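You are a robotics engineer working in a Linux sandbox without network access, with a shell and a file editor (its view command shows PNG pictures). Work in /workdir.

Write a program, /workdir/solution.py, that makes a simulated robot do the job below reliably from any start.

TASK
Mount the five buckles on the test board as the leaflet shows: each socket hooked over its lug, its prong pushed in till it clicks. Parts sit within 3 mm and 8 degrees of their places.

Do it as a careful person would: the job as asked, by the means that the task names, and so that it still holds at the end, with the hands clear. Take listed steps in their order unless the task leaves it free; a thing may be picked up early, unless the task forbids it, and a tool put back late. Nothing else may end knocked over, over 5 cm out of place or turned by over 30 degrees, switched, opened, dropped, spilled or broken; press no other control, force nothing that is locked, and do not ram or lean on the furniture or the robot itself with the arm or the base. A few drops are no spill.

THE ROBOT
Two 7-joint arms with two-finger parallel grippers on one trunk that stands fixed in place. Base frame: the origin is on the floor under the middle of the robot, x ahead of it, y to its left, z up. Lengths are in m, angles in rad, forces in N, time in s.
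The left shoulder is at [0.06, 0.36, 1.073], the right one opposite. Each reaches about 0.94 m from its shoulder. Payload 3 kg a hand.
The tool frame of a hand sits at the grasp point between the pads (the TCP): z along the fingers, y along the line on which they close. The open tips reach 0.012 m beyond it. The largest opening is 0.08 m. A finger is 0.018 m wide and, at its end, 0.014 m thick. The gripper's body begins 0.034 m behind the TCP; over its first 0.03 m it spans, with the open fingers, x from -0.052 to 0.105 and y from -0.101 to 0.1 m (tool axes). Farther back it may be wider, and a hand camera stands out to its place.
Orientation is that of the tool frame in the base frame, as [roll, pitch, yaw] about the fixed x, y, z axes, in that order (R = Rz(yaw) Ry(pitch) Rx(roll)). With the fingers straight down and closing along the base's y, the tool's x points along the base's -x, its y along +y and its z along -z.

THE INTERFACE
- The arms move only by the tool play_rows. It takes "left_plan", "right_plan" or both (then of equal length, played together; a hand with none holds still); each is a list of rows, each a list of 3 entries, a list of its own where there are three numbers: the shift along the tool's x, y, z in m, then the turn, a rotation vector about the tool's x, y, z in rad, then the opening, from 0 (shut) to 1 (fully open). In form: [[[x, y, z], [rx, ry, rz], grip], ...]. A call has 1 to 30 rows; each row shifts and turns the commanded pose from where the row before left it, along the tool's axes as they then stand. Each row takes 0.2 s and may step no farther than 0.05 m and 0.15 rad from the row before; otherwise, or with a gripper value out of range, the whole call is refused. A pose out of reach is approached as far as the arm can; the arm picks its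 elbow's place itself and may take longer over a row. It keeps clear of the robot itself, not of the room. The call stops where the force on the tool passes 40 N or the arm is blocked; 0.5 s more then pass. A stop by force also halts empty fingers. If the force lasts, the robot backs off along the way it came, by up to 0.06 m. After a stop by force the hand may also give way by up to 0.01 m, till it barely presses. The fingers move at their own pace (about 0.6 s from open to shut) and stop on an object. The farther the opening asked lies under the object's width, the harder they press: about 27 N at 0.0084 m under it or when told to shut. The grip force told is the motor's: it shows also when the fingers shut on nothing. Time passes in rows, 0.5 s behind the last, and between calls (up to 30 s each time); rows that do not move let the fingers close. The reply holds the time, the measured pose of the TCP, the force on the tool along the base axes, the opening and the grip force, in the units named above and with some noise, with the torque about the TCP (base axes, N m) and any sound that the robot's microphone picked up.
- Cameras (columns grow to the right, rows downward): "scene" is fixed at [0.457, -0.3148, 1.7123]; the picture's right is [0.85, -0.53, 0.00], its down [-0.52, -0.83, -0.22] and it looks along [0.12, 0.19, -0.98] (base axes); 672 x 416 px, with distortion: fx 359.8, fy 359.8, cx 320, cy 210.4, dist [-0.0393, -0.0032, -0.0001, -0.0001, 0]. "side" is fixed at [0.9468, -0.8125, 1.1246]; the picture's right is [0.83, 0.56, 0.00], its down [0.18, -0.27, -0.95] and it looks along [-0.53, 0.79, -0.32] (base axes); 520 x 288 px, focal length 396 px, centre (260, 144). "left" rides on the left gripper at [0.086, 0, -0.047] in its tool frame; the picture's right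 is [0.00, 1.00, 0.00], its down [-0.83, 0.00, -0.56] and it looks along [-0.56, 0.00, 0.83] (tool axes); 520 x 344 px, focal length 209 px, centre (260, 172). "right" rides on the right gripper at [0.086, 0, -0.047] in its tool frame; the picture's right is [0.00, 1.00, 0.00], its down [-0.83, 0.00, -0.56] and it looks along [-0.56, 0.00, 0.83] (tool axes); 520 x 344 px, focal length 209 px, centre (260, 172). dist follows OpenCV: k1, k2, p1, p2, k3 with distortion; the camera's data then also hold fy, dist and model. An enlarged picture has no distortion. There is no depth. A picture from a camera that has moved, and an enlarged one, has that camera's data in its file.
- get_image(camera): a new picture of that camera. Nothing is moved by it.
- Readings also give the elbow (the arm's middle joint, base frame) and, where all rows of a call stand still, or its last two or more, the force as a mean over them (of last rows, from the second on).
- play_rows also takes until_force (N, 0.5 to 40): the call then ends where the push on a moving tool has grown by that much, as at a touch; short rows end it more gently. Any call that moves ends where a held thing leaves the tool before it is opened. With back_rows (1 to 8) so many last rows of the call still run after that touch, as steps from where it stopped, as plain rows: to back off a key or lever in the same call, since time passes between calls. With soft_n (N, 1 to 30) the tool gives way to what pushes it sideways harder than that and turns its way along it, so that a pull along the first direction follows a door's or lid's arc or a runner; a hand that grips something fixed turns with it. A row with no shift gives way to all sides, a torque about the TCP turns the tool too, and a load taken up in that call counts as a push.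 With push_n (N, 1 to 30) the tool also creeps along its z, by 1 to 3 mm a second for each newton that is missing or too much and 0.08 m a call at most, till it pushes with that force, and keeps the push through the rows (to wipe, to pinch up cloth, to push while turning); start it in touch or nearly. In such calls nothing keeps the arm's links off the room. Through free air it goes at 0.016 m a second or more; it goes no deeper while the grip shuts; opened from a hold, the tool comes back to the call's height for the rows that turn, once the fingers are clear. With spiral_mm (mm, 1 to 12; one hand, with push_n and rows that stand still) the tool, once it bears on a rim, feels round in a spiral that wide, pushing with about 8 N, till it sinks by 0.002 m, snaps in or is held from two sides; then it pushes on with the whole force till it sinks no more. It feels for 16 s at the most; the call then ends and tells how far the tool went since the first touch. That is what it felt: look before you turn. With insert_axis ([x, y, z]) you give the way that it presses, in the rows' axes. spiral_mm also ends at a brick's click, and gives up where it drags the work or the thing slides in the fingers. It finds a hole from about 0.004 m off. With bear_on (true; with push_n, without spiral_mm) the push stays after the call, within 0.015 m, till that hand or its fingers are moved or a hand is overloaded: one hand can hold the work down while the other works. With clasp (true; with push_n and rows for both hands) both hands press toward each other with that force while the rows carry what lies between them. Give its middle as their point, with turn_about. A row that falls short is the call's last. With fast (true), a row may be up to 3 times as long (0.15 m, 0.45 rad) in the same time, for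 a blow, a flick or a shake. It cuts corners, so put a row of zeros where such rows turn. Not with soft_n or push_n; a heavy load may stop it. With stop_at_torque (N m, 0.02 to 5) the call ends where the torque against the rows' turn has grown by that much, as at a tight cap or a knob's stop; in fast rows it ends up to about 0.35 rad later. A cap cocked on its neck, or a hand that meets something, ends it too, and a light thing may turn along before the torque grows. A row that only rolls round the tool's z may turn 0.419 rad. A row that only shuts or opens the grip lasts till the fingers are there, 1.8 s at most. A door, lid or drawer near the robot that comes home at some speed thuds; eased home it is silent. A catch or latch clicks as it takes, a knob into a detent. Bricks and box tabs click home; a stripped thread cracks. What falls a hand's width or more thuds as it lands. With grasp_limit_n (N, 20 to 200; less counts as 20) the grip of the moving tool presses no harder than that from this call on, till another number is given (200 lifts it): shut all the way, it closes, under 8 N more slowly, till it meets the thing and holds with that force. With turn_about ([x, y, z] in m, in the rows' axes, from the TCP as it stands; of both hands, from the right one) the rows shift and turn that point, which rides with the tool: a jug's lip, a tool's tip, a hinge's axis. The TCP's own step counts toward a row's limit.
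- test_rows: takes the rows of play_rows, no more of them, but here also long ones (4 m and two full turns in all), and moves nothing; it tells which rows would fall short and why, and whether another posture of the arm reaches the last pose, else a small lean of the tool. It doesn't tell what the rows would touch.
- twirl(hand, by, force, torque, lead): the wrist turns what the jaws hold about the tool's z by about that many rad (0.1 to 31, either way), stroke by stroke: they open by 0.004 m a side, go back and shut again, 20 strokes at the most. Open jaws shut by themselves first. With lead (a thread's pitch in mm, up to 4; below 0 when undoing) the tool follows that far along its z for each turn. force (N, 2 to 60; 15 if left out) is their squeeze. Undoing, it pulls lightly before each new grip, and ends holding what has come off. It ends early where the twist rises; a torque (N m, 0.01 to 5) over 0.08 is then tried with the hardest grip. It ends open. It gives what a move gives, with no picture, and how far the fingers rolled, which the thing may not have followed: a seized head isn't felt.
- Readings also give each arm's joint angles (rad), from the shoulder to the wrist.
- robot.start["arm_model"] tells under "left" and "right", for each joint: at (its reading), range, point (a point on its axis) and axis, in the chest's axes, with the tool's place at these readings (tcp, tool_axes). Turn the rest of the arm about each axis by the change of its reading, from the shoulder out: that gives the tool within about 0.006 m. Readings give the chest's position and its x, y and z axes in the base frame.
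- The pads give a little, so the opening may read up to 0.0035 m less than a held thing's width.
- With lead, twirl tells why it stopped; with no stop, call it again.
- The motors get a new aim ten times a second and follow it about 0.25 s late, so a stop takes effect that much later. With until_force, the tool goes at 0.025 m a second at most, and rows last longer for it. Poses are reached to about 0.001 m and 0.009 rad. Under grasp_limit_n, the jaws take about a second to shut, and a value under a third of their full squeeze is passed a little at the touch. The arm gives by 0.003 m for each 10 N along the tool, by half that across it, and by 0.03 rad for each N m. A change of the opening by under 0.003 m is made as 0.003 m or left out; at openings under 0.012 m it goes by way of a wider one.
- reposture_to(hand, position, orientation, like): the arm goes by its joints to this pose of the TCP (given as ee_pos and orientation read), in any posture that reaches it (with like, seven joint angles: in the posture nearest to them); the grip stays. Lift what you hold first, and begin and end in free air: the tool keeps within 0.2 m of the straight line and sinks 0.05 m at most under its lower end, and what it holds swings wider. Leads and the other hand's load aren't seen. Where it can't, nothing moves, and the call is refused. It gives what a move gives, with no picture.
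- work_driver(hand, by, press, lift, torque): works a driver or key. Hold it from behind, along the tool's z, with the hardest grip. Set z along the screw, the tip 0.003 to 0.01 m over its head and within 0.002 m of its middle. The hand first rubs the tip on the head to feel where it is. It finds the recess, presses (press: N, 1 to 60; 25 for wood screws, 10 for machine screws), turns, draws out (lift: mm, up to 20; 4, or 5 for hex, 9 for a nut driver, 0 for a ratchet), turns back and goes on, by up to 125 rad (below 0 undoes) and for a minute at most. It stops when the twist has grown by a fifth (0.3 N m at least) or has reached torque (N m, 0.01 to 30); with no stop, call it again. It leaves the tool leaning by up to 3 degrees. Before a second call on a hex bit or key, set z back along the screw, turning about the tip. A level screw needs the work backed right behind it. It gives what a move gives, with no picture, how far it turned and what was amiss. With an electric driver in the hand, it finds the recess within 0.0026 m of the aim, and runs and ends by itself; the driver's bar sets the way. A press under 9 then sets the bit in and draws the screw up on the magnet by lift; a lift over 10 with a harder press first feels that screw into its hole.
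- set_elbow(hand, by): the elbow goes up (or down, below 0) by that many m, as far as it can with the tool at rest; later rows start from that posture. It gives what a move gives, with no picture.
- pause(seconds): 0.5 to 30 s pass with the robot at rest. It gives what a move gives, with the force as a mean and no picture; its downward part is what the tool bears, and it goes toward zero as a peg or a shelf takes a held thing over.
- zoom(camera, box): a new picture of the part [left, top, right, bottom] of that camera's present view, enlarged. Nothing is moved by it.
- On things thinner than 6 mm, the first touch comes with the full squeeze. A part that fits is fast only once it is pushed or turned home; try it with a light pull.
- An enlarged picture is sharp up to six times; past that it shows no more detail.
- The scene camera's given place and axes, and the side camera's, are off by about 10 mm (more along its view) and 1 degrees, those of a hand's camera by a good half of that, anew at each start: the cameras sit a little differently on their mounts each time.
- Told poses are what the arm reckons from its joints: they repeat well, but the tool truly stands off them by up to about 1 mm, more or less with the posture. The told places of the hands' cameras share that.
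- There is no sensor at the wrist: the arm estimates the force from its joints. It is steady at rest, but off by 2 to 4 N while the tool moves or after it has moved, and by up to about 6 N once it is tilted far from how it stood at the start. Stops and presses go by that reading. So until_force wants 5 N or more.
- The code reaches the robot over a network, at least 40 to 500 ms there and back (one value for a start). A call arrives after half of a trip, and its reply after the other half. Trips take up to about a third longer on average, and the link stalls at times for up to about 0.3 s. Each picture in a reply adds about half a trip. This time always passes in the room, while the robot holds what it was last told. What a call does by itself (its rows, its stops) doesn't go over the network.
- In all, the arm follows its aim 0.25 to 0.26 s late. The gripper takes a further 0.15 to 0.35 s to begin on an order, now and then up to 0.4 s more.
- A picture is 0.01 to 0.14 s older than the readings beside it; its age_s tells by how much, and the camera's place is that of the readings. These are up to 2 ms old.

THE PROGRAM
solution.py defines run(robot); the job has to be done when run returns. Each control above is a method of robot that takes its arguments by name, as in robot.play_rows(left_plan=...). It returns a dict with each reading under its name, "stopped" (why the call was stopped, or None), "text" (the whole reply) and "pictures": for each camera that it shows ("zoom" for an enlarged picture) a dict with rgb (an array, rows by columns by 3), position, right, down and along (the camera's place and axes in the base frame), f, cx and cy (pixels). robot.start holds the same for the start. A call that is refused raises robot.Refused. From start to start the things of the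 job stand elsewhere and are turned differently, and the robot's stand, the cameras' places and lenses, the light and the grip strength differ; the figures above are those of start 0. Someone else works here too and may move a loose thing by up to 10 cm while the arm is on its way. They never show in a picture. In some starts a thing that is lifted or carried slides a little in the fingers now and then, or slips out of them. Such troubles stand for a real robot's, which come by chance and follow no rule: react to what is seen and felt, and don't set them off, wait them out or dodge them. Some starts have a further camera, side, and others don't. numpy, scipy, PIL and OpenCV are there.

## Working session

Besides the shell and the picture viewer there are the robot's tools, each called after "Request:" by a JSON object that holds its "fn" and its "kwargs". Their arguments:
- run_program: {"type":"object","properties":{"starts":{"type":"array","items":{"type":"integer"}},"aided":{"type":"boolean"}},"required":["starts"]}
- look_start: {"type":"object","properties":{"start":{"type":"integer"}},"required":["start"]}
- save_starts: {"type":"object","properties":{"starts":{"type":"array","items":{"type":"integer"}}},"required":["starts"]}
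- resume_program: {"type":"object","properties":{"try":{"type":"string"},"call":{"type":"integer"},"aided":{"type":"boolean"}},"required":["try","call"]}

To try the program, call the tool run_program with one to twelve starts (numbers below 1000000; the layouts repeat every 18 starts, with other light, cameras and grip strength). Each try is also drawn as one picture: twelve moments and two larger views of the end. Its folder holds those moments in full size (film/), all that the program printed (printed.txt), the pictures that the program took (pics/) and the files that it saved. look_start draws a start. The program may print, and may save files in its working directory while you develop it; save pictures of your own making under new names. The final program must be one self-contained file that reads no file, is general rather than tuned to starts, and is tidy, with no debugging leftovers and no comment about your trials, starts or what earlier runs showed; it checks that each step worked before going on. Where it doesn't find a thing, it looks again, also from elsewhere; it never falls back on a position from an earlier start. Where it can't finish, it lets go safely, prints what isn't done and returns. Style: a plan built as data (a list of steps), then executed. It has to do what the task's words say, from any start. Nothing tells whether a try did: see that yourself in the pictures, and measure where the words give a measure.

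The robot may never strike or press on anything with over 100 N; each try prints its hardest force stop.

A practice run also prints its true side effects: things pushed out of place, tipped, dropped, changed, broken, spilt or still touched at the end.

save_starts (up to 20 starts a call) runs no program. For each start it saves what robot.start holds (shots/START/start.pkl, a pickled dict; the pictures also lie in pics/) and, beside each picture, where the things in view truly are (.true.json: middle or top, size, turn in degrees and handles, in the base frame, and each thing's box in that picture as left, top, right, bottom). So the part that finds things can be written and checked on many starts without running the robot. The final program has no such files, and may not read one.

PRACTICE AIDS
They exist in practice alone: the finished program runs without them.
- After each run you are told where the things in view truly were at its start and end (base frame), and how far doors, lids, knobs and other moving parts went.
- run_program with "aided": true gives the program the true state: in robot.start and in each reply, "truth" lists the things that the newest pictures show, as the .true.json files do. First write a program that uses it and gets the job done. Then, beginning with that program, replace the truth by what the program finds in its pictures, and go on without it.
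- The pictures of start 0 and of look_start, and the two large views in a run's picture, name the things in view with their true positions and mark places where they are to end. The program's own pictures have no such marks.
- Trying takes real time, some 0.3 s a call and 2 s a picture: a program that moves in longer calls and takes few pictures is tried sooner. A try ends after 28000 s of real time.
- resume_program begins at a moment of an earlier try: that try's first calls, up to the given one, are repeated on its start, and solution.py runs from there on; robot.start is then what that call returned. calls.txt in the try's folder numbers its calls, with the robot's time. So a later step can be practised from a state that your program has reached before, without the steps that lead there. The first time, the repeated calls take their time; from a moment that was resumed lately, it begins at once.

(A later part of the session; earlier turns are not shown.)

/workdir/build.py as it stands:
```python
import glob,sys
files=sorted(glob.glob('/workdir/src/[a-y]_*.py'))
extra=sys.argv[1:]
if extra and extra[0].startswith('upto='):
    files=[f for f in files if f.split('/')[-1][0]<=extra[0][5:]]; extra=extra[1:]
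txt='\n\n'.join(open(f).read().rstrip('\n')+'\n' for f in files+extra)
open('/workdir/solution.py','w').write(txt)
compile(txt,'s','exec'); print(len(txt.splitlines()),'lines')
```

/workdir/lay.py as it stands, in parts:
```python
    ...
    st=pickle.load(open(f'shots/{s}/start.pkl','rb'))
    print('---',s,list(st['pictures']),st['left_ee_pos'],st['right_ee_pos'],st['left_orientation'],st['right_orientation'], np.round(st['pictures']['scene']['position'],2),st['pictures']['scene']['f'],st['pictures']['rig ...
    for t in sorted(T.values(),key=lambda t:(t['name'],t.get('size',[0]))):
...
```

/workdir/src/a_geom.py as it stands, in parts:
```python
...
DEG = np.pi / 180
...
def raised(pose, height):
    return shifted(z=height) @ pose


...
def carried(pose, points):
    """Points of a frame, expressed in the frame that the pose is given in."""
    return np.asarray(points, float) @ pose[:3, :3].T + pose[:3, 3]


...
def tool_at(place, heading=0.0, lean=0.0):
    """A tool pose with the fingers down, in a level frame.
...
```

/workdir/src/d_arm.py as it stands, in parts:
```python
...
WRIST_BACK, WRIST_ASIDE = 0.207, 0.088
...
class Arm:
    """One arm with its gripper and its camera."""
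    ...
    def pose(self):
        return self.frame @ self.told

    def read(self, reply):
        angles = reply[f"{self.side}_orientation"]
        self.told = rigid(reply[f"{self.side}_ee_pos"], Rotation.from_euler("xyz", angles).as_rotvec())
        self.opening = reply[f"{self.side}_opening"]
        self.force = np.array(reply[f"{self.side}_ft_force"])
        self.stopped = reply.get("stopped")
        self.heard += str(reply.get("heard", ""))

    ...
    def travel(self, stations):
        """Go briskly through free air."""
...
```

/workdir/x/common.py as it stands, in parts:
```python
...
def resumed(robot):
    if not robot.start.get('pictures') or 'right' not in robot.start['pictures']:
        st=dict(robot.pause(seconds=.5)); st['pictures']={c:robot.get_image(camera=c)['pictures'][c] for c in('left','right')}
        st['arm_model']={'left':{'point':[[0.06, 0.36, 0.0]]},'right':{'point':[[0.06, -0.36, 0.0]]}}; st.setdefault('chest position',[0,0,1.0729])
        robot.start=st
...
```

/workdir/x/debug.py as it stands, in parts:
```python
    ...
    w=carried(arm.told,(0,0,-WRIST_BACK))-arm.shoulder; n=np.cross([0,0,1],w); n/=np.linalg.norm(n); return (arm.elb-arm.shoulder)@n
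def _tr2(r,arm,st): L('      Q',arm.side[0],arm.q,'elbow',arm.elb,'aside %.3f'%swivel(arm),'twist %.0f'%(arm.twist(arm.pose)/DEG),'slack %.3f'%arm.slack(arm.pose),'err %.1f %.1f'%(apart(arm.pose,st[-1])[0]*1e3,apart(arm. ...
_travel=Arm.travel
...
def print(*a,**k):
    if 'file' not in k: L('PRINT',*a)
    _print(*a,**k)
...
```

Request:
{"fn": "run_program", "kwargs": {"starts": [17]}}

```text
start 17: the program ran to its end; ended at 1475 s after 984 calls; force stops 0; side effects: pressed on panel door with the arm or base; picture: runs/021_start17/film.png
truly, at the start (base frame, m): buckle socket middle [0.276, 0.139, 0.726], turned 23.0 degrees; buckle socket middle [0.369, 0.166, 0.726], turned 8.0 degrees; buckle socket middle [0.294, 0.347, 0.726], turned -6.0 degrees; buckle socket middle [0.474, 0.14, 0.726], turned 20.0 degrees; buckle socket middle [0.303, 0.282, 0.727], turned -1.0 degrees; buckle prong middle [0.722, 0.171, 0.726], turned -1.0 degrees; buckle prong middle [0.577, 0.142, 0.726], turned 14.0 degrees; buckle prong middle [0.773, 0.159, 0.726], turned -3.0 degrees; buckle prong middle [0.784, 0.372, 0.726], turned -15.0 degrees; buckle prong middle [0.757, 0.258, 0.727], turned -17.0 degrees; light switch rocker middle [0.4, 0.684, 1.193], turned to 7.0 degrees (shut -7.0, open 7.0); leaflet middle [0.561, 0.563, 0.853], turned 3.0 degrees; test board middle [0.515, 0.305, 0.736], turned 0.0 degrees; door lever middle [0.039, 0.722, 1.021], turned to -0.0 degrees (shut 0.0, open 40.0)
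truly, at the end (base frame, m): buckle socket middle [0.276, 0.139, 0.726], turned 23.0 degrees; buckle socket middle [0.44, 0.346, 0.742], turned 0.0 degrees; buckle socket middle [0.497, 0.345, 0.742], turned 0.0 degrees; buckle socket middle [0.474, 0.14, 0.726], turned 20.0 degrees; buckle socket middle [0.303, 0.282, 0.727], turned -1.0 degrees; buckle prong middle [0.722, 0.171, 0.726], turned -1.0 degrees; buckle prong middle [0.577, 0.142, 0.726], turned 14.0 degrees; buckle prong middle [0.773, 0.159, 0.726], turned -3.0 degrees; buckle prong middle [0.784, 0.372, 0.726], turned -15.0 degrees; buckle prong middle [0.757, 0.258, 0.727], turned -17.0 degrees; test board middle [0.515, 0.305, 0.736], turned 0.0 degrees
truly, parts that move: light switch rocker turns from -7 (shut) to 7 (open) degrees: 7 at the start, 7 to 7 on the way, 7 at the end; door lever turns from 0 (shut) to 40 (open) degrees: -0 at the start, -0 to -0 on the way, -0 at the end
stopped on its way
green prong, lay it before its socket: the left arm was stopped on its way
green prong, lay it before its socket: the left arm was stopped on its way
green prong, lay it before its socket: the left arm was stopped on its way
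green prong, lay it before its socket: the left arm was stopped on its way
green prong, lay it before its socket: the left arm was stopped on its way
green prong, lay it before its socket: the left arm was stopped on its way
green prong, lay it before its socket: the left arm was stopped on its way
green prong, lay it before its socket: the left arm was stopped on its way
yellow prong, lay it before its socket: the left arm was stopped on its way
yellow prong, lay it before its socket: the left arm was stopped on its way
yellow prong, lay it before its socket: the left arm was stopped on its way
yellow prong, lay it before its socket: the left arm was stopped on its way
yellow prong, lay it before its socket: the left arm was stopped on its way
yellow prong, lay it before its socket: the left arm was stopped on its way
yellow prong, lay it before its socket: the left arm was stopped on its way
yellow prong, lay it before its socket: the left arm was stopped on its way
yellow prong, lay it before its socket: the left arm was stopped on its way
yellow prong, lay it before its socket: the left arm was stopped on its way
withdrawing: the left arm was stopped on its way
Not done: red socket, lay it where the jaws have room.
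Not done: red socket, hook it over its lug.
Not done: black socket, lay it where the jaws have room.
Not done: black socket, hook it over its lug.
Not done: blue socket, lay it where the jaws have room.
Not done: blue socket, hook it over its lug.
Not done: green prong, lay it before its socket.
Not done: green prong, push it in till it clicks.
Not done: yellow prong, lay it before its socket.
Not done: yellow prong, push it in till it clicks.
Not done: red prong, lay it before its socket.
Not done: red prong, push it in till it clicks.
Not done: black prong, lay it before its socket.
Not done: black prong, push it in till it clicks.
Not done: blue prong, lay it before its socket.
Not done: blue prong, push it in till it clicks.
Not done: red prong, see that its buckle still holds.
Not done: yellow prong, see that its buckle still holds.
Not done: green prong, see that its buckle still holds.
Not done: blue prong, see that its buckle still holds.
Not done: black prong, see that its buckle still holds.
```

```bash
cd /workdir && grep -v "anyhow\|route" runs/021_start17/log.txt | head -130 | cut -c1-210
```

```text
   0.0 #0 STEP ('green socket', 'lay it where the jaws have room', 0)
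   0.0 #0 SURVEY
   3.7 #1       Q l [-0.389 -0.812  0.295  2.543  0.215  1.395 -0.223] elbow [-0.093  0.271  1.348] aside -0.089 twist 45 slack 0.100 err 1.0 0.2
   8.7 #2       Q r [ 0.4   -0.813 -0.3    2.541 -0.22   1.396  0.229] elbow [-0.092 -0.451  1.347] aside -0.091 twist -45 slack 0.100 err 0.8 0.2
  10.0 #3       Q l [-0.387 -0.81   0.297  2.539  0.215  1.395 -0.22 ] elbow [-0.092  0.272  1.348] aside -0.088 twist 45 slack 0.100 err 0.7 0.2
  11.2 #4       Q r [ 0.398 -0.819 -0.3    2.545 -0.222  1.389  0.227] elbow [-0.094 -0.451  1.347] aside -0.091 twist -45 slack 0.098 err 0.4 0.4
  15.0 #5       Q l [-0.644  0.253  0.817  2.286 -0.291  0.693  1.438] elbow [0.203 0.392 1.365] aside 0.057 twist 116 slack 0.223 err 2.6 0.5
  18.4 #8       Q l [-0.674  0.604  0.803  2.033 -0.134  0.812  1.281] elbow [0.274 0.455 1.301] aside 0.107 twist 119 slack 0.208 err 1.2 0.4
  21.7 #11       Q l [-0.937  0.48   0.956  2.274  0.023  0.759  1.14 ] elbow [0.226 0.471 1.332] aside 0.106 twist 119 slack 0.228 err 0.7 0.5
  25.0 #14       Q l [-0.92   0.384  1.035  2.412 -0.028  0.696  1.101] elbow [0.212 0.442 1.35 ] aside 0.096 twist 114 slack 0.189 err 0.6 0.3
  29.1 #17       Q l [-0.232  0.389  0.586  2.178 -0.773  0.7    1.848] elbow [0.249 0.358 1.339] aside 0.073 twist 116 slack 0.241 err 0.6 0.6
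  30.3 #19 cal support 0.97
  30.3 #19 cal left [517.2, 303.3, 735.7, 0.0, 0.0, -0.0] fix [-5.7, -5.6, 14.0, 0.5, -0.1, 0.3] frame [0.0, 0.0, 0.0, 0.0, 0.0, 0.0]
  34.6 #20       Q l [-0.375  0.08   0.688  2.044  0.267  1.164  1.075] elbow [0.162 0.344 1.383] aside 0.013 twist 118 slack 0.212 err 0.3 0.2
  50.7 #34       Q l [-0.241 -0.572  0.684  2.534  0.609  1.349  0.672] elbow [-0.042  0.281  1.373] aside -0.118 twist 114 slack 0.140 err 0.8 0.4
  55.5 #37       Q l [-0.634 -0.96   0.171  2.876  0.358  1.459  0.674] elbow [-0.103  0.223  1.321] aside -0.051 twist 106 slack 0.040 err 1.5 0.5
  60.1 #40       Q l [-0.565 -0.122  0.438  2.244  0.367  1.176  0.972] elbow [0.109 0.349 1.396] aside -0.017 twist 117 slack 0.233 err 0.9 0.4
  64.8 #43       Q l [-0.384  0.705  0.417  1.152  0.038  1.412  1.293] elbow [0.316 0.427 1.265] aside 0.035 twist 120 slack 0.042 err 1.0 0.2
  69.2 #46       Q l [-0.131  0.726  0.52   1.148 -0.031  1.419  1.335] elbow [0.327 0.354 1.262] aside 0.045 twist 120 slack 0.041 err 0.5 0.4
  70.5 #48 survey missing []
  70.5 #48 STEP ('green socket', 'lay it where the jaws have room', 1)
  70.5 #48   GRIP green socket ('left', 'hold', [3.8, 19.3, 18.1, -19.6, 19.6, -88.4], 'jaws 44', 'slack 51', False) 0.0s
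  77.3 #49       Q l [-0.508  0.08   0.56   2.82  -0.106  0.695  0.044] elbow [0.164 0.368 1.382] aside 0.016 twist 42 slack 0.062 err 1.3 0.4
  78.6 #51   lying green socket moved [-0.9, -1.9, -0.0, -0.0, 0.0, -0.1] at [-225.2, 21.1, -16.0, 0.0, -0.0, -6.5] 0.84 ov 18
  80.9 #52       Q l [-0.51   0.269  0.466  2.871 -0.386  0.492  0.237] elbow [0.213 0.403 1.358] aside 0.055 twist 42 slack 0.042 err 0.2 0.3
  82.9 #53    lower left -0.1 off [ 0. -0.] F [ 1.  -0.2  1. ] False
  82.9 #54 gripforce 0.1 33.0
  85.2 #54    jaws 0.0 -> 38.0
  90.1 #56       Q l [-0.372  0.538  0.524  2.215 -0.251  0.911  0.349] elbow [0.283 0.402 1.308] aside 0.078 twist 56 slack 0.242 err 0.8 0.4
  91.4 #58   held green socket [0.6, 0.9, -0.8, 0.0, -0.4, -0.2] 0.33 ov 19
  93.2 #59       Q l [-0.377  0.539  0.529  2.215 -0.243  0.915  0.339] elbow [0.283 0.404 1.308] aside 0.079 twist 56 slack 0.243 err 0.3 0.3
  95.8 #60    lower left -0.2 off [-0.3  0.1] F [0.4 0.6 1.5] False
  98.5 #61    lower left 2.2 off [0.1 0.1] F [ 1.3 -0.4  2.3] True
 100.3 #62    jaws 47.0 -> 46.9
 103.3 #64       Q l [-0.365  0.513  0.531  2.115 -0.208  1.025  0.311] elbow [0.278 0.399 1.314] aside 0.072 twist 56 slack 0.230 err 0.9 0.0
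 103.3 #65   lying green socket moved [-0.1, -2.3, -0.0, 0.0, -0.0, -0.1] at [-18.6, -52.9, -0.0, 0.0, -0.0, -0.1] 0.82 ov 20
 103.3 #65 STEP ('green socket', 'hook it over its lug', 0)
 103.3 #65   GRIP green socket ('left', 'hold', [0.0, 28.7, 15.5, 0.0, 0.0, 0.0], 'jaws 42', 'slack 156', False) 0.0s
 108.1 #66       Q l [-0.063  0.218  0.223  2.573 -0.133  0.358  1.845] elbow [0.208 0.351 1.364] aside 0.018 twist 145 slack 0.140 err 0.5 0.2
 109.4 #68   lying green socket moved [1.5, 2.5, -0.0, -0.0, 0.0, -0.1] at [-17.1, -50.4, -0.0, -0.0, -0.0, -0.1] 0.86 ov 21
 109.4 #68   GRIP green socket ('left', 'hold', [0.0, 28.7, 15.5, 0.0, 0.0, 0.0], 'jaws 42', 'slack 157', False) 0.0s
 111.7 #69       Q l [-0.059  0.222  0.213  2.566 -0.148  0.367  1.85 ] elbow [0.209 0.351 1.364] aside 0.018 twist 145 slack 0.142 err 0.1 0.5
 113.0 #71   lying green socket moved [-0.2, -0.5, -0.0, -0.0, -0.0, -0.1] at [-17.3, -50.9, -0.0, -0.0, -0.0, -0.2] 0.90 ov 22
 115.2 #72       Q l [ 0.068  0.393  0.08   2.534 -0.148  0.216  1.861] elbow [0.256 0.34  1.334] aside 0.015 twist 145 slack 0.151 err 0.4 0.3
 117.4 #73    lower left 0.1 off [0.1 0. ] F [ 0.4  0.1 -0.1] False
 119.2 #74    jaws 0.0 -> 32.8
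 122.8 #76       Q l [0.009 0.333 0.007 2.573 0.005 0.234 1.581] elbow [0.242 0.358 1.344] aside 0.001 twist 136 slack 0.141 err 0.9 0.1
 124.2 #78   held green socket [0.3, -0.0, -0.0, -0.4, 0.0, -0.3] 0.69 ov 23
 131.7 #82    lower left 14.3 off [-0.7 -0.5] F [0.3 1.  0.7] True
 135.6 #83    lower left 1.0 off [-0.7  0.7] F [-1.   0.1  1.4] True
 137.2 #84    jaws 41.8 -> 41.7
 140.2 #86       Q l [ 0.044  0.194 -0.026  2.604  0.     0.339  1.597] elbow [0.202 0.356 1.367] aside -0.001 twist 136 slack 0.131 err 0.7 0.5
 140.2 #87   lying green socket moved [0.5, 0.6, -0.0, -0.0, -0.0, 0.1] at [-18.0, 22.0, -0.0, -0.0, -0.0, 0.1] 0.83 ov 24
 140.2 #87 STEP ('yellow socket', 'lay it where the jaws have room', 0)
 140.2 #87   GRIP yellow socket ('left', 'hold', [0.0, 17.7, 15.5, 0.0, 0.0, 90.0], 'jaws 44', 'slack 88', False) 0.0s
 150.9 #89       Q l [-0.209  0.173  0.661  2.796 -0.469  0.232 -2.107] elbow [0.186 0.335 1.373] aside 0.047 twist -95 slack 0.064 err 1.4 0.1
 152.2 #91   lying yellow socket moved [-2.1, 2.6, 0.0, -0.0, -0.0, 0.0] at [-146.9, -154.4, -16.0, 0.0, -0.0, 7.7] 0.90 ov 25
 152.2 #91   GRIP yellow socket ('left', 'hold', [0.0, 17.7, 15.5, 0.0, 0.0, 90.0], 'jaws 44', 'slack 85', False) 0.0s
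 154.5 #92       Q l [-0.223  0.164  0.667  2.81  -0.461  0.225 -2.121] elbow [0.184 0.336 1.374] aside 0.045 twist -95 slack 0.060 err 0.9 0.1
 155.8 #94   lying yellow socket moved [-0.1, 0.2, 0.0, 0.0, -0.0, -0.0] at [-147.1, -154.3, -16.0, 0.0, -0.0, 7.7] 0.89 ov 26
 157.9 #95       Q l [ 0.105  0.382  0.25   2.7   -0.922  0.115 -1.754] elbow [0.249 0.32  1.336] aside 0.066 twist -95 slack 0.077 err 0.5 0.1
 160.1 #96    lower left 0.3 off [0.5 0.2] F [-0.8  0.   0.8] False
 161.9 #97    jaws 0.0 -> 34.5
 166.2 #99       Q l [-0.401  0.319  0.471  2.679 -0.7    0.225 -2.4  ] elbow [0.23  0.391 1.35 ] aside 0.068 twist -122 slack 0.094 err 0.4 0.5
 167.5 #101   held yellow socket [-0.1, 1.0, -0.4, -0.0, 0.2, 0.1] 0.81 ov 27
 169.4 #102       Q l [-0.401  0.318  0.476  2.679 -0.698  0.227 -2.405] elbow [0.23  0.391 1.35 ] aside 0.068 twist -122 slack 0.094 err 0.4 0.2
 172.1 #103    lower left 0.0 off [-0.1 -1.2] F [-0.2  0.2  0.6] False
 174.7 #104    lower left 1.7 off [-0.1  0.2] F [-0.4  0.3  0.8] True
 176.3 #105    jaws 43.5 -> 43.6
 179.4 #107       Q l [-0.63   0.157  0.77   2.74  -0.374  0.302 -2.651] elbow [0.181 0.377 1.376] aside 0.044 twist -122 slack 0.085 err 0.7 0.0
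 179.4 #108   lying yellow socket moved [0.4, 0.8, -0.0, 0.0, -0.0, 0.0] at [-75.6, -46.6, -0.0, 0.0, -0.0, 0.0] 0.89 ov 28
 179.4 #108 STEP ('yellow socket', 'hook it over its lug', 0)
 179.4 #108   GRIP yellow socket ('left', 'hold', [0.0, 25.7, 15.5, 0.0, 0.0, 0.0], 'jaws 37', 'slack 102', False) 0.0s
 190.3 #110       Q l [ 0.075  0.103  0.113  2.758 -0.054  0.279  1.813] elbow [0.173 0.342 1.379] aside 0.005 twist 146 slack 0.083 err 0.6 0.4
 191.6 #112   lying yellow socket moved [2.0, -1.6, -0.0, 0.0, -0.0, -0.1] at [-73.6, -48.2, -0.0, 0.0, -0.0, -0.1] 0.94 ov 29
 191.6 #112   GRIP yellow socket ('left', 'hold', [0.0, 25.7, 15.5, 0.0, 0.0, 0.0], 'jaws 37', 'slack 104', False) 0.0s
 193.8 #113       Q l [ 0.075  0.108  0.119  2.745 -0.042  0.291  1.805] elbow [0.175 0.342 1.378] aside 0.006 twist 147 slack 0.086 err 0.7 0.2
 195.1 #115   lying yellow socket moved [0.1, 0.1, 0.0, 0.0, -0.0, -0.0] at [-73.5, -48.1, -0.0, 0.0, -0.0, -0.1] 0.94 ov 30
 197.2 #116       Q l [ 0.161  0.318  0.028  2.704 -0.063  0.124  1.82 ] elbow [0.235 0.329 1.347] aside 0.005 twist 147 slack 0.100 err 0.9 0.2
 199.2 #117    lower left 0.4 off [ 1.1 -0.1] F [-0.5  1.   0.5] False
 201.2 #118    jaws 0.0 -> 27.6
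 204.8 #120       Q l [ 0.04   0.25  -0.017  2.749  0.038  0.141  1.557] elbow [0.218 0.355 1.359] aside -0.003 twist 136 slack 0.086 err 0.6 0.3
 206.1 #122   held yellow socket [-0.7, -0.4, -0.0, 0.2, 0.3, -0.1] 0.61 ov 31
 213.1 #126    lower left 17.0 off [ 0.  -0.5] F [-0.6  1.5  1.6] True
 216.0 #129   held yellow socket [-0.2, 0.4, -0.0, 0.3, 0.0, -0.1] 0.59 ov 32
 223.2 #133    lower left 17.2 off [-0.9  0.4] F [ 0.8 -0.2 -0.1] True
 226.1 #136   held yellow socket [0.1, -0.2, -0.2, 0.4, 0.0, -0.1] 0.59 ov 33
 233.1 #140    lower left 17.1 off [-0.6 -0.6] F [-0.9  1.7  0.8] True
 236.0 #143   held yellow socket [-0.2, 0.3, -0.3, 0.1, -0.1, -0.0] 0.58 ov 34
 243.2 #147    lower left 16.8 off [0.  0.1] F [0.9 0.8 0. ] True
 246.1 #150   held yellow socket [0.1, -0.1, 0.3, 0.1, 0.0, -0.0] 0.58 ov 35
 255.8 #154    lower left 1.2 off [-1.6  0. ] F [-2.  0.  1.] True
 257.6 #155    jaws 36.6 -> 36.7
 260.7 #157       Q l [ 0.059  0.086 -0.038  2.782  0.066  0.272  1.529] elbow [0.169 0.357 1.381] aside -0.002 twist 136 slack 0.075 err 0.5 0.1
 260.7 #158   lying yellow socket moved [0.4, 0.2, -0.0, 0.0, -0.0, 0.2] at [-75.6, 24.8, -0.0, 0.0, -0.0, 0.2] 0.89 ov 36
 260.7 #158 STEP ('red socket', 'lay it where the jaws have room', 0)
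 260.7 #158   GRIP red socket ('left', 'hold', [1.6, 16.1, 16.9, 7.9, 7.9, 89.8], 'jaws 41', 'slack 49', False) 0.0s
 271.0 #160       Q l [ 0.532  0.042  0.246  2.899  0.524  0.304 -2.468] elbow [0.13  0.295 1.385] aside -0.009 twist -69 slack 0.030 err 0.5 0.3
 272.3 #162   lying red socket moved [-1.9, 3.5, -0.0, 0.0, -0.0, 0.1] at [-236.6, -177.7, -16.0, 0.0, -0.0, 23.0] 0.71 ov 37
 272.3 #162   GRIP red socket ('left', 'hold', [1.9, 16.1, 17.1, -9.4, 9.4, -89.6], 'jaws 41', 'slack 49', False) 0.0s
 279.7 #163       Q l [0.681 0.038 0.086 2.89  0.578 0.346 0.611] elbow [0.129 0.295 1.386] aside -0.011 twist 111 slack 0.031 err 1.0 0.3
 281.0 #165   lying red socket moved [1.3, -4.0, -0.0, -0.0, 0.0, -0.2] at [-233.8, -180.9, -16.0, 0.0, -0.0, 22.9] 0.87 ov 38
 281.0 #165   GRIP red socket ('left', 'hold', [1.6, 16.1, 16.9, 7.9, 7.9, 89.8], 'jaws 41', 'slack 49', False) 0.0s
 288.2 #166       Q l [ 0.454  0.044  0.321  2.897  0.511  0.312 -2.466] elbow [0.131 0.296 1.385] aside -0.008 twist -69 slack 0.031 err 0.6 0.2
 289.6 #168   lying red socket moved [-1.5, 3.7, -0.0, -0.0, -0.0, 0.1] at [-236.6, -178.0, -16.0, 0.0, -0.0, 23.0] 0.72 ov 39
 289.6 #168   GRIP red socket ('left', 'hold', [1.9, 16.1, 17.1, -9.4, 9.4, -89.6], 'jaws 41', 'slack 49', False) 0.0s
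 298.2 #170       Q l [0.613 0.04  0.15  2.89  0.564 0.349 0.62 ] elbow [0.13  0.296 1.386] aside -0.011 twist 111 slack 0.031 err 0.6 0.2
 299.4 #172   lying red socket moved [1.0, -3.7, -0.0, -0.0, 0.0, -0.0] at [-234.2, -181.0, -16.0, 0.0, -0.0, 22.9] 0.85 ov 40
 299.4 #172   GRIP red socket ('left', 'hold', [1.6, 16.1, 16.9, 7.9, 7.9, 89.8], 'jaws 41', 'slack 49', False) 0.0s
 307.9 #174       Q l [ 0.407  0.04   0.374  2.902  0.496  0.3   -2.438] elbow [0.13  0.297 1.386] aside -0.007 twist -68 slack 0.029 err 0.5 0.4
 309.2 #176   lying red socket moved [-0.9, 3.9, -0.0, -0.0, -0.0, 0.1] at [-236.6, -177.8, -16.0, 0.0, -0.0, 23.0] 0.70 ov 41
 309.2 #176   GRIP red socket ('left', 'hold', [1.9, 16.1, 17.1, -9.4, 9.4, -89.6], 'jaws 41', 'slack 49', False) 0.0s
 317.8 #178       Q l [0.567 0.04  0.194 2.889 0.565 0.349 0.613] elbow [0.131 0.296 1.385] aside -0.010 twist 111 slack 0.031 err 0.2 0.2
 319.2 #180   lying red socket moved [1.1, -3.9, -0.0, -0.0, 0.0, -0.0] at [-234.0, -181.0, -16.0, 0.0, -0.0, 23.0] 0.81 ov 42
 319.2 #180   GRIP red socket ('left', 'hold', [1.6, 16.1, 16.9, 7.9, 7.9, 89.8], 'jaws 41', 'slack 49', False) 0.0s
 327.7 #182       Q l [ 0.342  0.04   0.429  2.899  0.476  0.309 -2.426] elbow [0.131 0.298 1.386] aside -0.006 twist -69 slack 0.031 err 1.4 0.4
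 329.0 #184   lying red socket moved [-1.5, 3.9, -0.0, -0.0, -0.0, 0.1] at [-236.9, -178.0, -16.0, 0.0, -0.0, 23.0] 0.75 ov 43
 329.0 #184   GRIP red socket ('left', 'hold', [1.9, 16.1, 17.1, -9.4, 9.4, -89.6], 'jaws 41', 'slack 48', False) 0.0s
 337.6 #186       Q l [0.508 0.04  0.253 2.892 0.574 0.346 0.602] elbow [0.131 0.297 1.386] aside -0.009 twist 110 slack 0.031 err 0.2 0.4
 338.9 #188   lying red socket moved [1.4, -4.0, -0.0, -0.0, 0.0, -0.1] at [-234.1, -181.1, -16.0, 0.0, -0.0, 23.0] 0.79 ov 44
 338.9 #188 PRINT red socket, lay it where the jaws have room: the red socket does not stay where it can be taken
 341.8 #190 STEP ('red socket', 'lay it where the jaws have room', 1)
 341.8 #190 SURVEY
 346.6 #191       Q l [0.262 0.061 0.037 2.04  0.312 1.18  1.044] elbow [0.158 0.331 1.383] aside -0.001 twist 118 slack 0.212 err 0.8 0.2
 360.0 #203       Q l [ 0.405 -0.452  0.105  2.571  0.342  1.196  0.913] elbow [-0.003  0.378  1.393] aside -0.014 twist 115 slack 0.137 err 0.7 0.3
 364.8 #206       Q l [-0.161 -0.974 -0.255  2.883  0.054  1.386  1.   ] elbow [-0.157  0.346  1.317] aside 0.082 twist 106 slack 0.043 err 1.5 0.2
 369.6 #209       Q l [ 0.066 -0.117 -0.175  2.25   0.291  1.154  1.026] elbow [0.105 0.371 1.396] aside 0.005 twist 117 slack 0.232 err 0.9 0.3
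 374.1 #212       Q l [-0.019  0.679 -0.155  1.133  0.394  1.464  1.129] elbow [0.322 0.378 1.268] aside -0.014 twist 120 slack 0.041 err 0.8 0.2
 378.5 #215       Q l [ 0.225  0.674 -0.04   1.141  0.323  1.442  1.168] elbow [0.316 0.305 1.269] aside -0.005 twist 120 slack 0.042 err 1.5 0.1
 379.8 #217 survey missing []
```

```bash
cd /workdir && grep "  Q \|PRINT\|STOP\|SURVEY" runs/021_start17/log.txt | awk '$1>380' | head -90 | cut -c1-170; grep -h "cal left\|cal right" runs/01[67]*/log.txt runs/020*/log.txt | cut -c12-120
```

```text
 390.7 #219       Q l [ 0.948  0.042 -0.159  2.896  0.559  0.316 -2.499] elbow [0.126 0.291 1.385] aside -0.015 twist -69 slack 0.030 err 0.8 0.2
 400.5 #223       Q l [ 1.031  0.042 -0.262  2.885  0.609  0.363  0.586] elbow [0.126 0.291 1.385] aside -0.017 twist 111 slack 0.032 err 0.4 0.1
 409.1 #226       Q l [ 0.757  0.038  0.031  2.901  0.555  0.309 -2.487] elbow [0.127 0.293 1.386] aside -0.012 twist -69 slack 0.028 err 1.2 0.2
 417.7 #229       Q l [ 0.873  0.042 -0.105  2.887  0.607  0.353  0.583] elbow [0.128 0.292 1.385] aside -0.015 twist 111 slack 0.031 err 0.7 0.2
 427.4 #233       Q l [ 0.648  0.042  0.138  2.896  0.536  0.311 -2.475] elbow [0.129 0.294 1.385] aside -0.010 twist -69 slack 0.030 err 0.5 0.1
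 437.3 #237       Q l [ 0.77   0.038 -0.007  2.889  0.571  0.353  0.609] elbow [0.128 0.294 1.386] aside -0.013 twist 110 slack 0.031 err 0.7 0.4
 447.1 #241       Q l [ 0.548  0.038  0.232  2.899  0.525  0.309 -2.466] elbow [0.129 0.296 1.386] aside -0.009 twist -68 slack 0.030 err 0.7 0.4
 457.0 #245       Q l [0.684 0.04  0.082 2.89  0.571 0.344 0.611] elbow [0.129 0.295 1.385] aside -0.012 twist 110 slack 0.031 err 0.6 0.4
 458.3 #247 PRINT red socket, lay it where the jaws have room: the red socket does not stay where it can be taken
 461.3 #249 SURVEY
 465.9 #250       Q l [ 0.367  0.066 -0.072  2.037  0.318  1.183  1.044] elbow [0.159 0.328 1.383] aside -0.003 twist 118 slack 0.211 err 2.0 0.4
 479.4 #262       Q l [ 0.511 -0.454  0.003  2.576  0.3    1.183  0.949] elbow [0.004 0.391 1.393] aside 0.001 twist 115 slack 0.137 err 1.4 0.1
 484.2 #265       Q l [-0.075 -0.986 -0.335  2.885 -0.003  1.379  1.059] elbow [-0.162  0.371  1.312] aside 0.107 twist 106 slack 0.042 err 1.4 0.3
 488.9 #268       Q l [ 0.185 -0.122 -0.295  2.251  0.281  1.147  1.035] elbow [0.104 0.376 1.396] aside 0.010 twist 117 slack 0.232 err 1.0 0.1
 493.5 #271       Q l [ 0.075  0.695 -0.305  1.127  0.483  1.485  1.089] elbow [0.324 0.365 1.265] aside -0.027 twist 120 slack 0.041 err 0.2 0.3
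 497.9 #274       Q l [ 0.314  0.679 -0.183  1.138  0.405  1.463  1.133] elbow [0.313 0.293 1.268] aside -0.017 twist 120 slack 0.042 err 0.7 0.3
 510.1 #278       Q l [ 1.082  0.044 -0.291  2.894  0.576  0.321 -2.51 ] elbow [0.124 0.289 1.385] aside -0.018 twist -69 slack 0.030 err 0.9 0.1
 518.7 #281       Q l [ 1.166  0.045 -0.391  2.883  0.628  0.367  0.572] elbow [0.125 0.289 1.385] aside -0.019 twist 111 slack 0.031 err 0.6 0.2
 528.4 #285       Q l [ 0.89   0.042 -0.099  2.896  0.553  0.318 -2.487] elbow [0.126 0.291 1.385] aside -0.014 twist -69 slack 0.030 err 0.5 0.1
 537.2 #288       Q l [ 0.993  0.044 -0.215  2.887  0.625  0.349  0.581] elbow [0.126 0.291 1.385] aside -0.017 twist 111 slack 0.030 err 1.0 0.5
 546.9 #292       Q l [ 0.744  0.037  0.047  2.899  0.564  0.309 -2.494] elbow [0.127 0.293 1.386] aside -0.012 twist -68 slack 0.028 err 0.7 0.4
 556.8 #296       Q l [ 0.852  0.042 -0.084  2.887  0.599  0.358  0.592] elbow [0.128 0.293 1.385] aside -0.014 twist 111 slack 0.032 err 0.6 0.3
 566.5 #300       Q l [ 0.613  0.04   0.171  2.896  0.531  0.312 -2.475] elbow [0.129 0.294 1.385] aside -0.010 twist -69 slack 0.031 err 1.1 0.3
 576.3 #304       Q l [0.737 0.04  0.03  2.889 0.597 0.353 0.585] elbow [0.129 0.294 1.385] aside -0.013 twist 110 slack 0.031 err 0.3 0.5
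 577.6 #306 PRINT red socket, lay it where the jaws have room: the red socket does not stay where it can be taken
 580.5 #308 SURVEY
 585.1 #309       Q l [ 0.524  0.068 -0.227  2.035  0.325  1.185  1.038] elbow [0.157 0.325 1.383] aside -0.007 twist 118 slack 0.211 err 1.3 0.3
 598.4 #321       Q l [ 0.649 -0.454 -0.126  2.578  0.248  1.166  0.993] elbow [0.014 0.407 1.393] aside 0.020 twist 114 slack 0.137 err 0.6 0.3
 603.5 #324       Q l [ 0.012 -1.031 -0.417  2.887 -0.075  1.388  1.145] elbow [-0.172  0.396  1.3  ] aside 0.134 twist 106 slack 0.041 err 1.6 0.5
 608.1 #327       Q l [ 0.361 -0.129 -0.459  2.253  0.253  1.141  1.056] elbow [0.103 0.383 1.396] aside 0.017 twist 117 slack 0.232 err 1.6 0.2
 612.8 #330       Q l [ 0.148  0.724 -0.436  1.108  0.572  1.52   1.059] elbow [0.328 0.355 1.26 ] aside -0.037 twist 120 slack 0.040 err 1.0 0.4
 617.2 #333       Q l [ 0.394  0.693 -0.311  1.134  0.485  1.482  1.103] elbow [0.312 0.282 1.266] aside -0.028 twist 120 slack 0.042 err 1.1 0.3
 629.4 #337       Q l [ 1.299  0.047 -0.497  2.89   0.607  0.328 -2.531] elbow [0.121 0.286 1.385] aside -0.022 twist -69 slack 0.030 err 0.6 0.2
 639.3 #341       Q l [ 1.557  0.066 -0.763  2.875  0.698  0.382  0.525] elbow [0.118 0.28  1.384] aside -0.031 twist 111 slack 0.032 err 1.1 0.1
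 649.1 #345       Q l [ 1.26   0.045 -0.463  2.89   0.597  0.333 -2.524] elbow [0.122 0.288 1.385] aside -0.019 twist -69 slack 0.030 err 0.6 0.2
 658.9 #349       Q l [ 1.559  0.058 -0.768  2.88   0.679  0.375  0.536] elbow [0.118 0.283 1.385] aside -0.028 twist 111 slack 0.031 err 0.3 0.2
 668.6 #353       Q l [ 1.243  0.047 -0.442  2.89   0.593  0.332 -2.513] elbow [0.122 0.287 1.385] aside -0.020 twist -69 slack 0.031 err 0.2 0.4
 678.5 #357       Q l [ 1.669  0.068 -0.874  2.875  0.707  0.391  0.515] elbow [0.116 0.28  1.385] aside -0.032 twist 111 slack 0.031 err 0.4 0.2
 687.0 #360       Q l [ 1.22   0.047 -0.419  2.892  0.604  0.323 -2.522] elbow [0.122 0.287 1.385] aside -0.020 twist -69 slack 0.029 err 0.7 0.1
 695.7 #363       Q l [ 1.641  0.07  -0.843  2.876  0.703  0.38   0.517] elbow [0.116 0.279 1.384] aside -0.032 twist 110 slack 0.031 err 0.5 0.3
 697.0 #365 PRINT red socket, lay it where the jaws have room: the red socket does not stay where it can be taken
 700.0 #367 SURVEY
 704.7 #368       Q l [ 1.211  0.113 -0.944  2.032  0.408  1.21   0.97 ] elbow [0.152 0.305 1.382] aside -0.028 twist 118 slack 0.212 err 2.2 0.3
 718.4 #380       Q l [ 1.21  -0.571 -0.649  2.581 -0.038  1.14   1.246] elbow [0.066 0.485 1.375] aside 0.113 twist 115 slack 0.138 err 0.8 0.1
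 723.2 #383       Q l [ 0.351 -1.218 -0.714  2.869 -0.356  1.466  1.438] elbow [-0.18   0.505  1.241] aside 0.236 twist 106 slack 0.042 err 1.4 0.3
 728.1 #386       Q l [ 1.152 -0.361 -1.196  2.264 -0.037  1.108  1.286] elbow [0.096 0.467 1.379] aside 0.101 twist 117 slack 0.231 err 1.2 0.3
 732.8 #389       Q l [ 2.484 -0.876 -2.204  1.129 -0.361  1.461  1.473] elbow [0.318 0.475 1.238] aside 0.083 twist 120 slack 0.040 err 0.8 0.3
 737.4 #392       Q l [ 2.772 -0.885 -2.166  1.145 -0.387  1.454  1.497] elbow [0.34  0.395 1.237] aside 0.088 twist 121 slack 0.043 err 0.5 0.3
 748.5 #396    STOP stopped in row 4 (left hand): the arm was blocked (upper arm on something outside); the commanded pose is now the measured one
 748.5 #396       Q l [ 1.909 -1.281 -1.025  2.635 -0.799  1.506 -1.161] elbow [0.223 0.61  1.205] aside 0.297 twist -63 slack 0.099 err 239.2 5.9
 748.5 #396 PRINT red socket, lay it where the jaws have room: the left arm was stopped on its way
 750.8 #398 SURVEY
 753.5 #399       Q l [ 1.993 -1.304 -1.161  2.499 -1.363  1.445 -2.053] elbow [0.25  0.599 1.188] aside 0.304 twist -124 slack 0.126 err 0.3 0.2
 765.0 #409       Q l [ 2.046 -1.37  -0.984  2.768 -1.239  1.44  -2.037] elbow [0.259 0.596 1.181] aside 0.302 twist -122 slack 0.042 err 0.8 0.3
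 768.9 #412    STOP stopped in row 3 (left hand): the arm was blocked (upper arm on something outside); the commanded pose is now the measured one
 768.9 #412       Q l [ 1.986 -1.361 -0.984  2.768 -1.239  1.442 -1.997] elbow [0.244 0.606 1.184] aside 0.300 twist -120 slack 0.042 err 216.8 36.2
 768.9 #412 PRINT red socket, lay it where the jaws have room: the left arm was stopped on its way
 771.2 #414 SURVEY
 773.2 #415       Q l [ 1.979 -1.295 -1.161  2.506 -1.358  1.426 -2.058] elbow [0.247 0.601 1.191] aside 0.304 twist -124 slack 0.123 err 1.1 0.3
 785.1 #425       Q l [ 2.037 -1.356 -0.977  2.766 -1.22   1.433 -2.042] elbow [0.255 0.596 1.185] aside 0.298 twist -123 slack 0.042 err 0.6 0.4
 788.2 #428    STOP stopped in row 3 (left hand): the arm was blocked (upper arm on something outside); the commanded pose is now the measured one
 788.2 #428       Q l [ 1.944 -1.384 -0.962  2.791 -1.218  1.456 -2.025] elbow [0.233 0.616 1.178] aside 0.300 twist -122 slack 0.035 err 209.4 36.8
 788.2 #428 PRINT black socket, lay it where the jaws have room: the left arm was stopped on its way
 790.5 #430 SURVEY
 792.5 #431       Q l [ 1.969 -1.295 -1.154  2.512 -1.356  1.428 -2.053] elbow [0.244 0.602 1.191] aside 0.303 twist -124 slack 0.122 err 1.7 0.2
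 804.2 #441       Q l [ 2.033 -1.356 -0.976  2.768 -1.22   1.431 -2.042] elbow [0.254 0.597 1.186] aside 0.298 twist -123 slack 0.042 err 0.3 0.3
 808.1 #444    STOP stopped in row 3 (left hand): the arm was blocked (upper arm on something outside); the commanded pose is now the measured one
 808.1 #444       Q l [ 1.976 -1.344 -0.976  2.765 -1.22   1.428 -2.012] elbow [0.24  0.606 1.189] aside 0.297 twist -121 slack 0.044 err 219.1 37.1
 808.1 #444 PRINT black socket, lay it where the jaws have room: the left arm was stopped on its way
 810.4 #446 SURVEY
 812.5 #447       Q l [ 1.967 -1.272 -1.157  2.506 -1.339  1.412 -2.059] elbow [0.243 0.601 1.197] aside 0.302 twist -124 slack 0.123 err 0.7 0.2
 824.0 #457       Q l [ 2.016 -1.344 -0.974  2.779 -1.223  1.407 -2.049] elbow [0.25  0.599 1.189] aside 0.296 twist -123 slack 0.039 err 1.5 0.5
 828.0 #460    STOP stopped in row 3 (left hand): the arm was blocked (upper arm on something outside); the commanded pose is now the measured one
 828.0 #460       Q l [ 1.97  -1.332 -0.972  2.773 -1.222  1.412 -2.012] elbow [0.238 0.606 1.193] aside 0.295 twist -121 slack 0.041 err 221.0 37.5
 828.0 #460 PRINT black socket, lay it where the jaws have room: the left arm was stopped on its way
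 830.3 #462 SURVEY
 832.3 #463       Q l [ 1.958 -1.262 -1.159  2.513 -1.34   1.395 -2.058] elbow [0.24  0.601 1.201] aside 0.300 twist -124 slack 0.122 err 0.6 0.2
 843.8 #473       Q l [ 2.012 -1.332 -0.965  2.77  -1.197  1.405 -2.058] elbow [0.248 0.598 1.194] aside 0.294 twist -123 slack 0.043 err 1.2 0.5
 847.7 #476    STOP stopped in row 3 (left hand): the arm was blocked (upper arm on something outside); the commanded pose is now the measured one
 847.7 #476       Q l [ 1.969 -1.328 -0.97   2.765 -1.203  1.414 -2.023] elbow [0.237 0.606 1.194] aside 0.295 twist -121 slack 0.044 err 219.9 37.5
 847.7 #476 PRINT black socket, lay it where the jaws have room: the left arm was stopped on its way
 850.1 #478 SURVEY
 852.1 #479       Q l [ 1.955 -1.26  -1.159  2.512 -1.335  1.389 -2.063] elbow [0.239 0.601 1.201] aside 0.299 twist -124 slack 0.122 err 1.1 0.3
 863.7 #489       Q l [ 2.012 -1.326 -0.967  2.772 -1.204  1.395 -2.049] elbow [0.247 0.598 1.195] aside 0.293 twist -122 slack 0.042 err 1.4 0.1
 866.8 #492    STOP stopped in row 3 (left hand): the arm was blocked (upper arm on something outside); the commanded pose is now the measured one
 866.8 #492       Q l [ 1.925 -1.354 -0.953  2.793 -1.201  1.421 -2.033] elbow [0.227 0.617 1.187] aside 0.296 twist -122 slack 0.035 err 211.2 37.0
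 866.8 #492 PRINT black socket, lay it where the jaws have room: the left arm was stopped on its way
 869.1 #494 SURVEY
 871.1 #495       Q l [ 1.957 -1.253 -1.157  2.51  -1.333  1.393 -2.061] elbow [0.239 0.6   1.203] aside 0.299 twist -124 slack 0.123 err 1.1 0.1
 882.5 #505       Q l [ 2.002 -1.332 -0.963  2.779 -1.204  1.393 -2.056] elbow [0.245 0.601 1.193] aside 0.294 twist -123 slack 0.040 err 1.3 0.3
cal right [650.3, -7.3, 736.4, 0.0, 0.0, -45.1] fix [-4.0, 4.8, 0.5, 0.3, -0.6, -0.1] frame [0.0, 0.0, 0.0, 0
cal right [579.6, -148.5, 735.3, 0.0, 0.0, -44.9] fix [-4.3, -1.7, -4.0, -0.5, 0.1, 0.2] frame [0.0, 0.0, 0.0
cal right [615.5, -42.9, 735.8, 0.0, 0.0, -45.0] fix [2.5, 3.8, -3.8, -0.8, -0.1, -0.2] frame [0.0, 0.0, 0.0,
cal right [650.7, -7.5, 735.8, 0.0, 0.0, -45.0] fix [-1.6, -4.1, 2.0, 0.4, -0.1, 0.7] frame [0.0, 0.0, 0.0, 0
cal right [579.1, -78.1, 735.3, 0.0, 0.0, -44.9] fix [1.9, 0.8, -4.0, 0.1, 0.0, -0.2] frame [0.0, 0.0, 0.0, 0
cal right [579.8, -148.6, 735.5, 0.0, 0.0, -45.1] fix [-4.9, 4.4, 7.8, -0.8, 0.3, 0.4] frame [0.0, 0.0, 0.0, 
cal right [616.1, -43.7, 736.1, 0.0, 0.0, -45.0] fix [-5.6, 2.7, 5.8, -0.3, 0.4, 0.8] frame [0.0, 0.0, 0.0, 0
cal right [579.0, -78.0, 735.1, 0.0, 0.0, -45.0] fix [1.9, 2.8, 2.5, -0.0, -0.2, 0.1] frame [0.0, 0.0, 0.0, 0
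cal right [721.0, -7.8, 735.8, 0.0, 0.0, -44.9] fix [-0.4, -6.2, -1.5, -0.1, 0.5, 0.2] frame [0.0, 0.0, 0.0, 
cal right [650.2, -8.0, 735.0, 0.0, 0.0, -45.1] fix [1.2, -0.1, 5.7, -0.1, -0.1, -0.2] frame [0.0, 0.0, 0.0, 
cal right [614.6, -42.2, 735.4, 0.0, 0.0, -44.9] fix [0.9, 3.0, 10.8, -0.1, 0.1, 0.6] frame [0.0, 0.0, 0.0, 0
cal right [614.8, -113.4, 735.2, 0.0, 0.0, -44.9] fix [1.8, 5.1, -0.2, -0.1, -0.2, 0.3] frame [0.0, 0.0, 0.0,
cal right [650.3, -78.7, 735.5, 0.0, 0.0, -44.9] fix [0.7, -0.1, 4.8, -0.2, -0.0, -0.6] frame [0.0, 0.0, 0.0,
cal right [650.5, -148.9, 735.6, 0.0, 0.0, -44.8] fix [3.6, -1.5, -3.5, -0.0, 0.2, -0.1] frame [0.0, 0.0, 0.0
cal right [579.1, -77.6, 734.9, 0.0, 0.0, -45.1] fix [-3.2, -2.2, -5.7, -0.1, -0.5, -0.4] frame [0.0, 0.0, 0.
cal right [578.7, -78.0, 735.1, 0.0, 0.0, -44.9] fix [4.9, 2.1, 5.1, 0.3, -0.2, 0.0] frame [0.0, 0.0, 0.0, 0.
cal left [513.7, 304.6, 735.8, 0.0, 0.0, -0.1] fix [-1.5, -6.2, 13.6, 0.5, -0.2, 0.4] frame [0.0, 0.0, 0.0, 0
cal right [650.3, -7.1, 736.1, 0.0, 0.0, -45.0] fix [-4.0, 5.0, 0.7, 0.3, -0.6, -0.2] frame [0.0, 0.0, 0.0, 0
cal left [650.3, -7.1, 736.1, 0.0, 0.0, -45.0] fix [0.1, 3.9, -0.9, -0.1, 0.5, 0.0] frame [0.6, -0.1, 0.7, 0.
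cal right [650.4, -78.4, 735.4, 0.0, 0.0, -45.0] fix [1.2, 0.0, 5.0, -0.2, -0.1, -0.6] frame [0.0, 0.0, 0.0, 
cal left [514.5, 304.0, 735.4, 0.0, 0.0, -0.1] fix [-2.6, -6.4, 13.9, 0.5, -0.2, 0.4] frame [0.0, 0.0, 0.0, 0
cal right [615.6, -43.2, 735.7, 0.0, 0.0, -45.1] fix [2.4, 3.5, -3.7, -0.8, -0.1, -0.1] frame [0.0, 0.0, 0.0,
cal right [579.3, -78.1, 735.1, 0.0, 0.0, -45.0] fix [2.1, 0.9, -3.7, 0.1, -0.0, -0.1] frame [0.0, 0.0, 0.0, 
cal right [721.0, -7.6, 735.7, 0.0, 0.0, -45.0] fix [-0.1, -6.4, -1.3, -0.1, 0.5, 0.2] frame [0.0, 0.0, 0.0, 
cal left [721.0, -7.6, 735.7, 0.0, 0.0, -45.0] fix [-0.4, -6.5, 0.8, -0.1, -0.2, 0.1] frame [0.3, 0.1, 0.6, 0
```

```bash
cd /workdir && cat > x/elbow.py <<'E'
def run(robot):
    resumed(robot)
    arm=Arm(robot,'left')
    def st(tag,r):
        arm.read(r); w=carried(arm.told,(0,0,-WRIST_BACK))-arm.shoulder; n=np.cross([0,0,1],w); n/=np.linalg.norm(n)
        print(tag,'t',r['time'],np.array(r['left_joint angles']),np.array(r['left_elbow']),'aside %.3f'%((np.array(r['left_elbow'])-arm.shoulder)@n),np.array(r['left_ee_pos']),r['stopped'])
        return r
    r=st('start',robot.pause(seconds=.5))
    r=st('set_elbow',robot.set_elbow(hand='left',by=0.2)); print(r['text'][:400])
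    r=st('set_elbow',robot.set_elbow(hand='left',by=0.2))
    arm.travel([raised(arm.pose,.2)]); r=st('up',robot.pause(seconds=.5))
    r=st('set_elbow',robot.set_elbow(hand='left',by=0.2))
    arm.travel([tool_at((.55,.2,1.0),-30*DEG)]); r=st('out',robot.pause(seconds=.5))
    r=st('set_elbow',robot.set_elbow(hand='left',by=0.2))
    q=np.array(r['left_joint angles']); like=q.copy(); like[[0,2,4]]=np.arctan2(*(arm.shoulder-arm.pose[:3,3])[1::-1]*[1,-1]),0,0
    r=st('repost',robot.reposture_to(hand='left',position=r['left_ee_pos'],orientation=r['left_orientation'],like=like.tolist())); print(like,r['text'][:400])
    arm.travel([tool_at((.38,.36,1.15),-90*DEG)]); r=st('home',robot.pause(seconds=.5))
    r=st('set_elbow',robot.set_elbow(hand='left',by=0.2))
E
python3 build.py x/common.py x/elbow.py
```

```text
1522 lines
```

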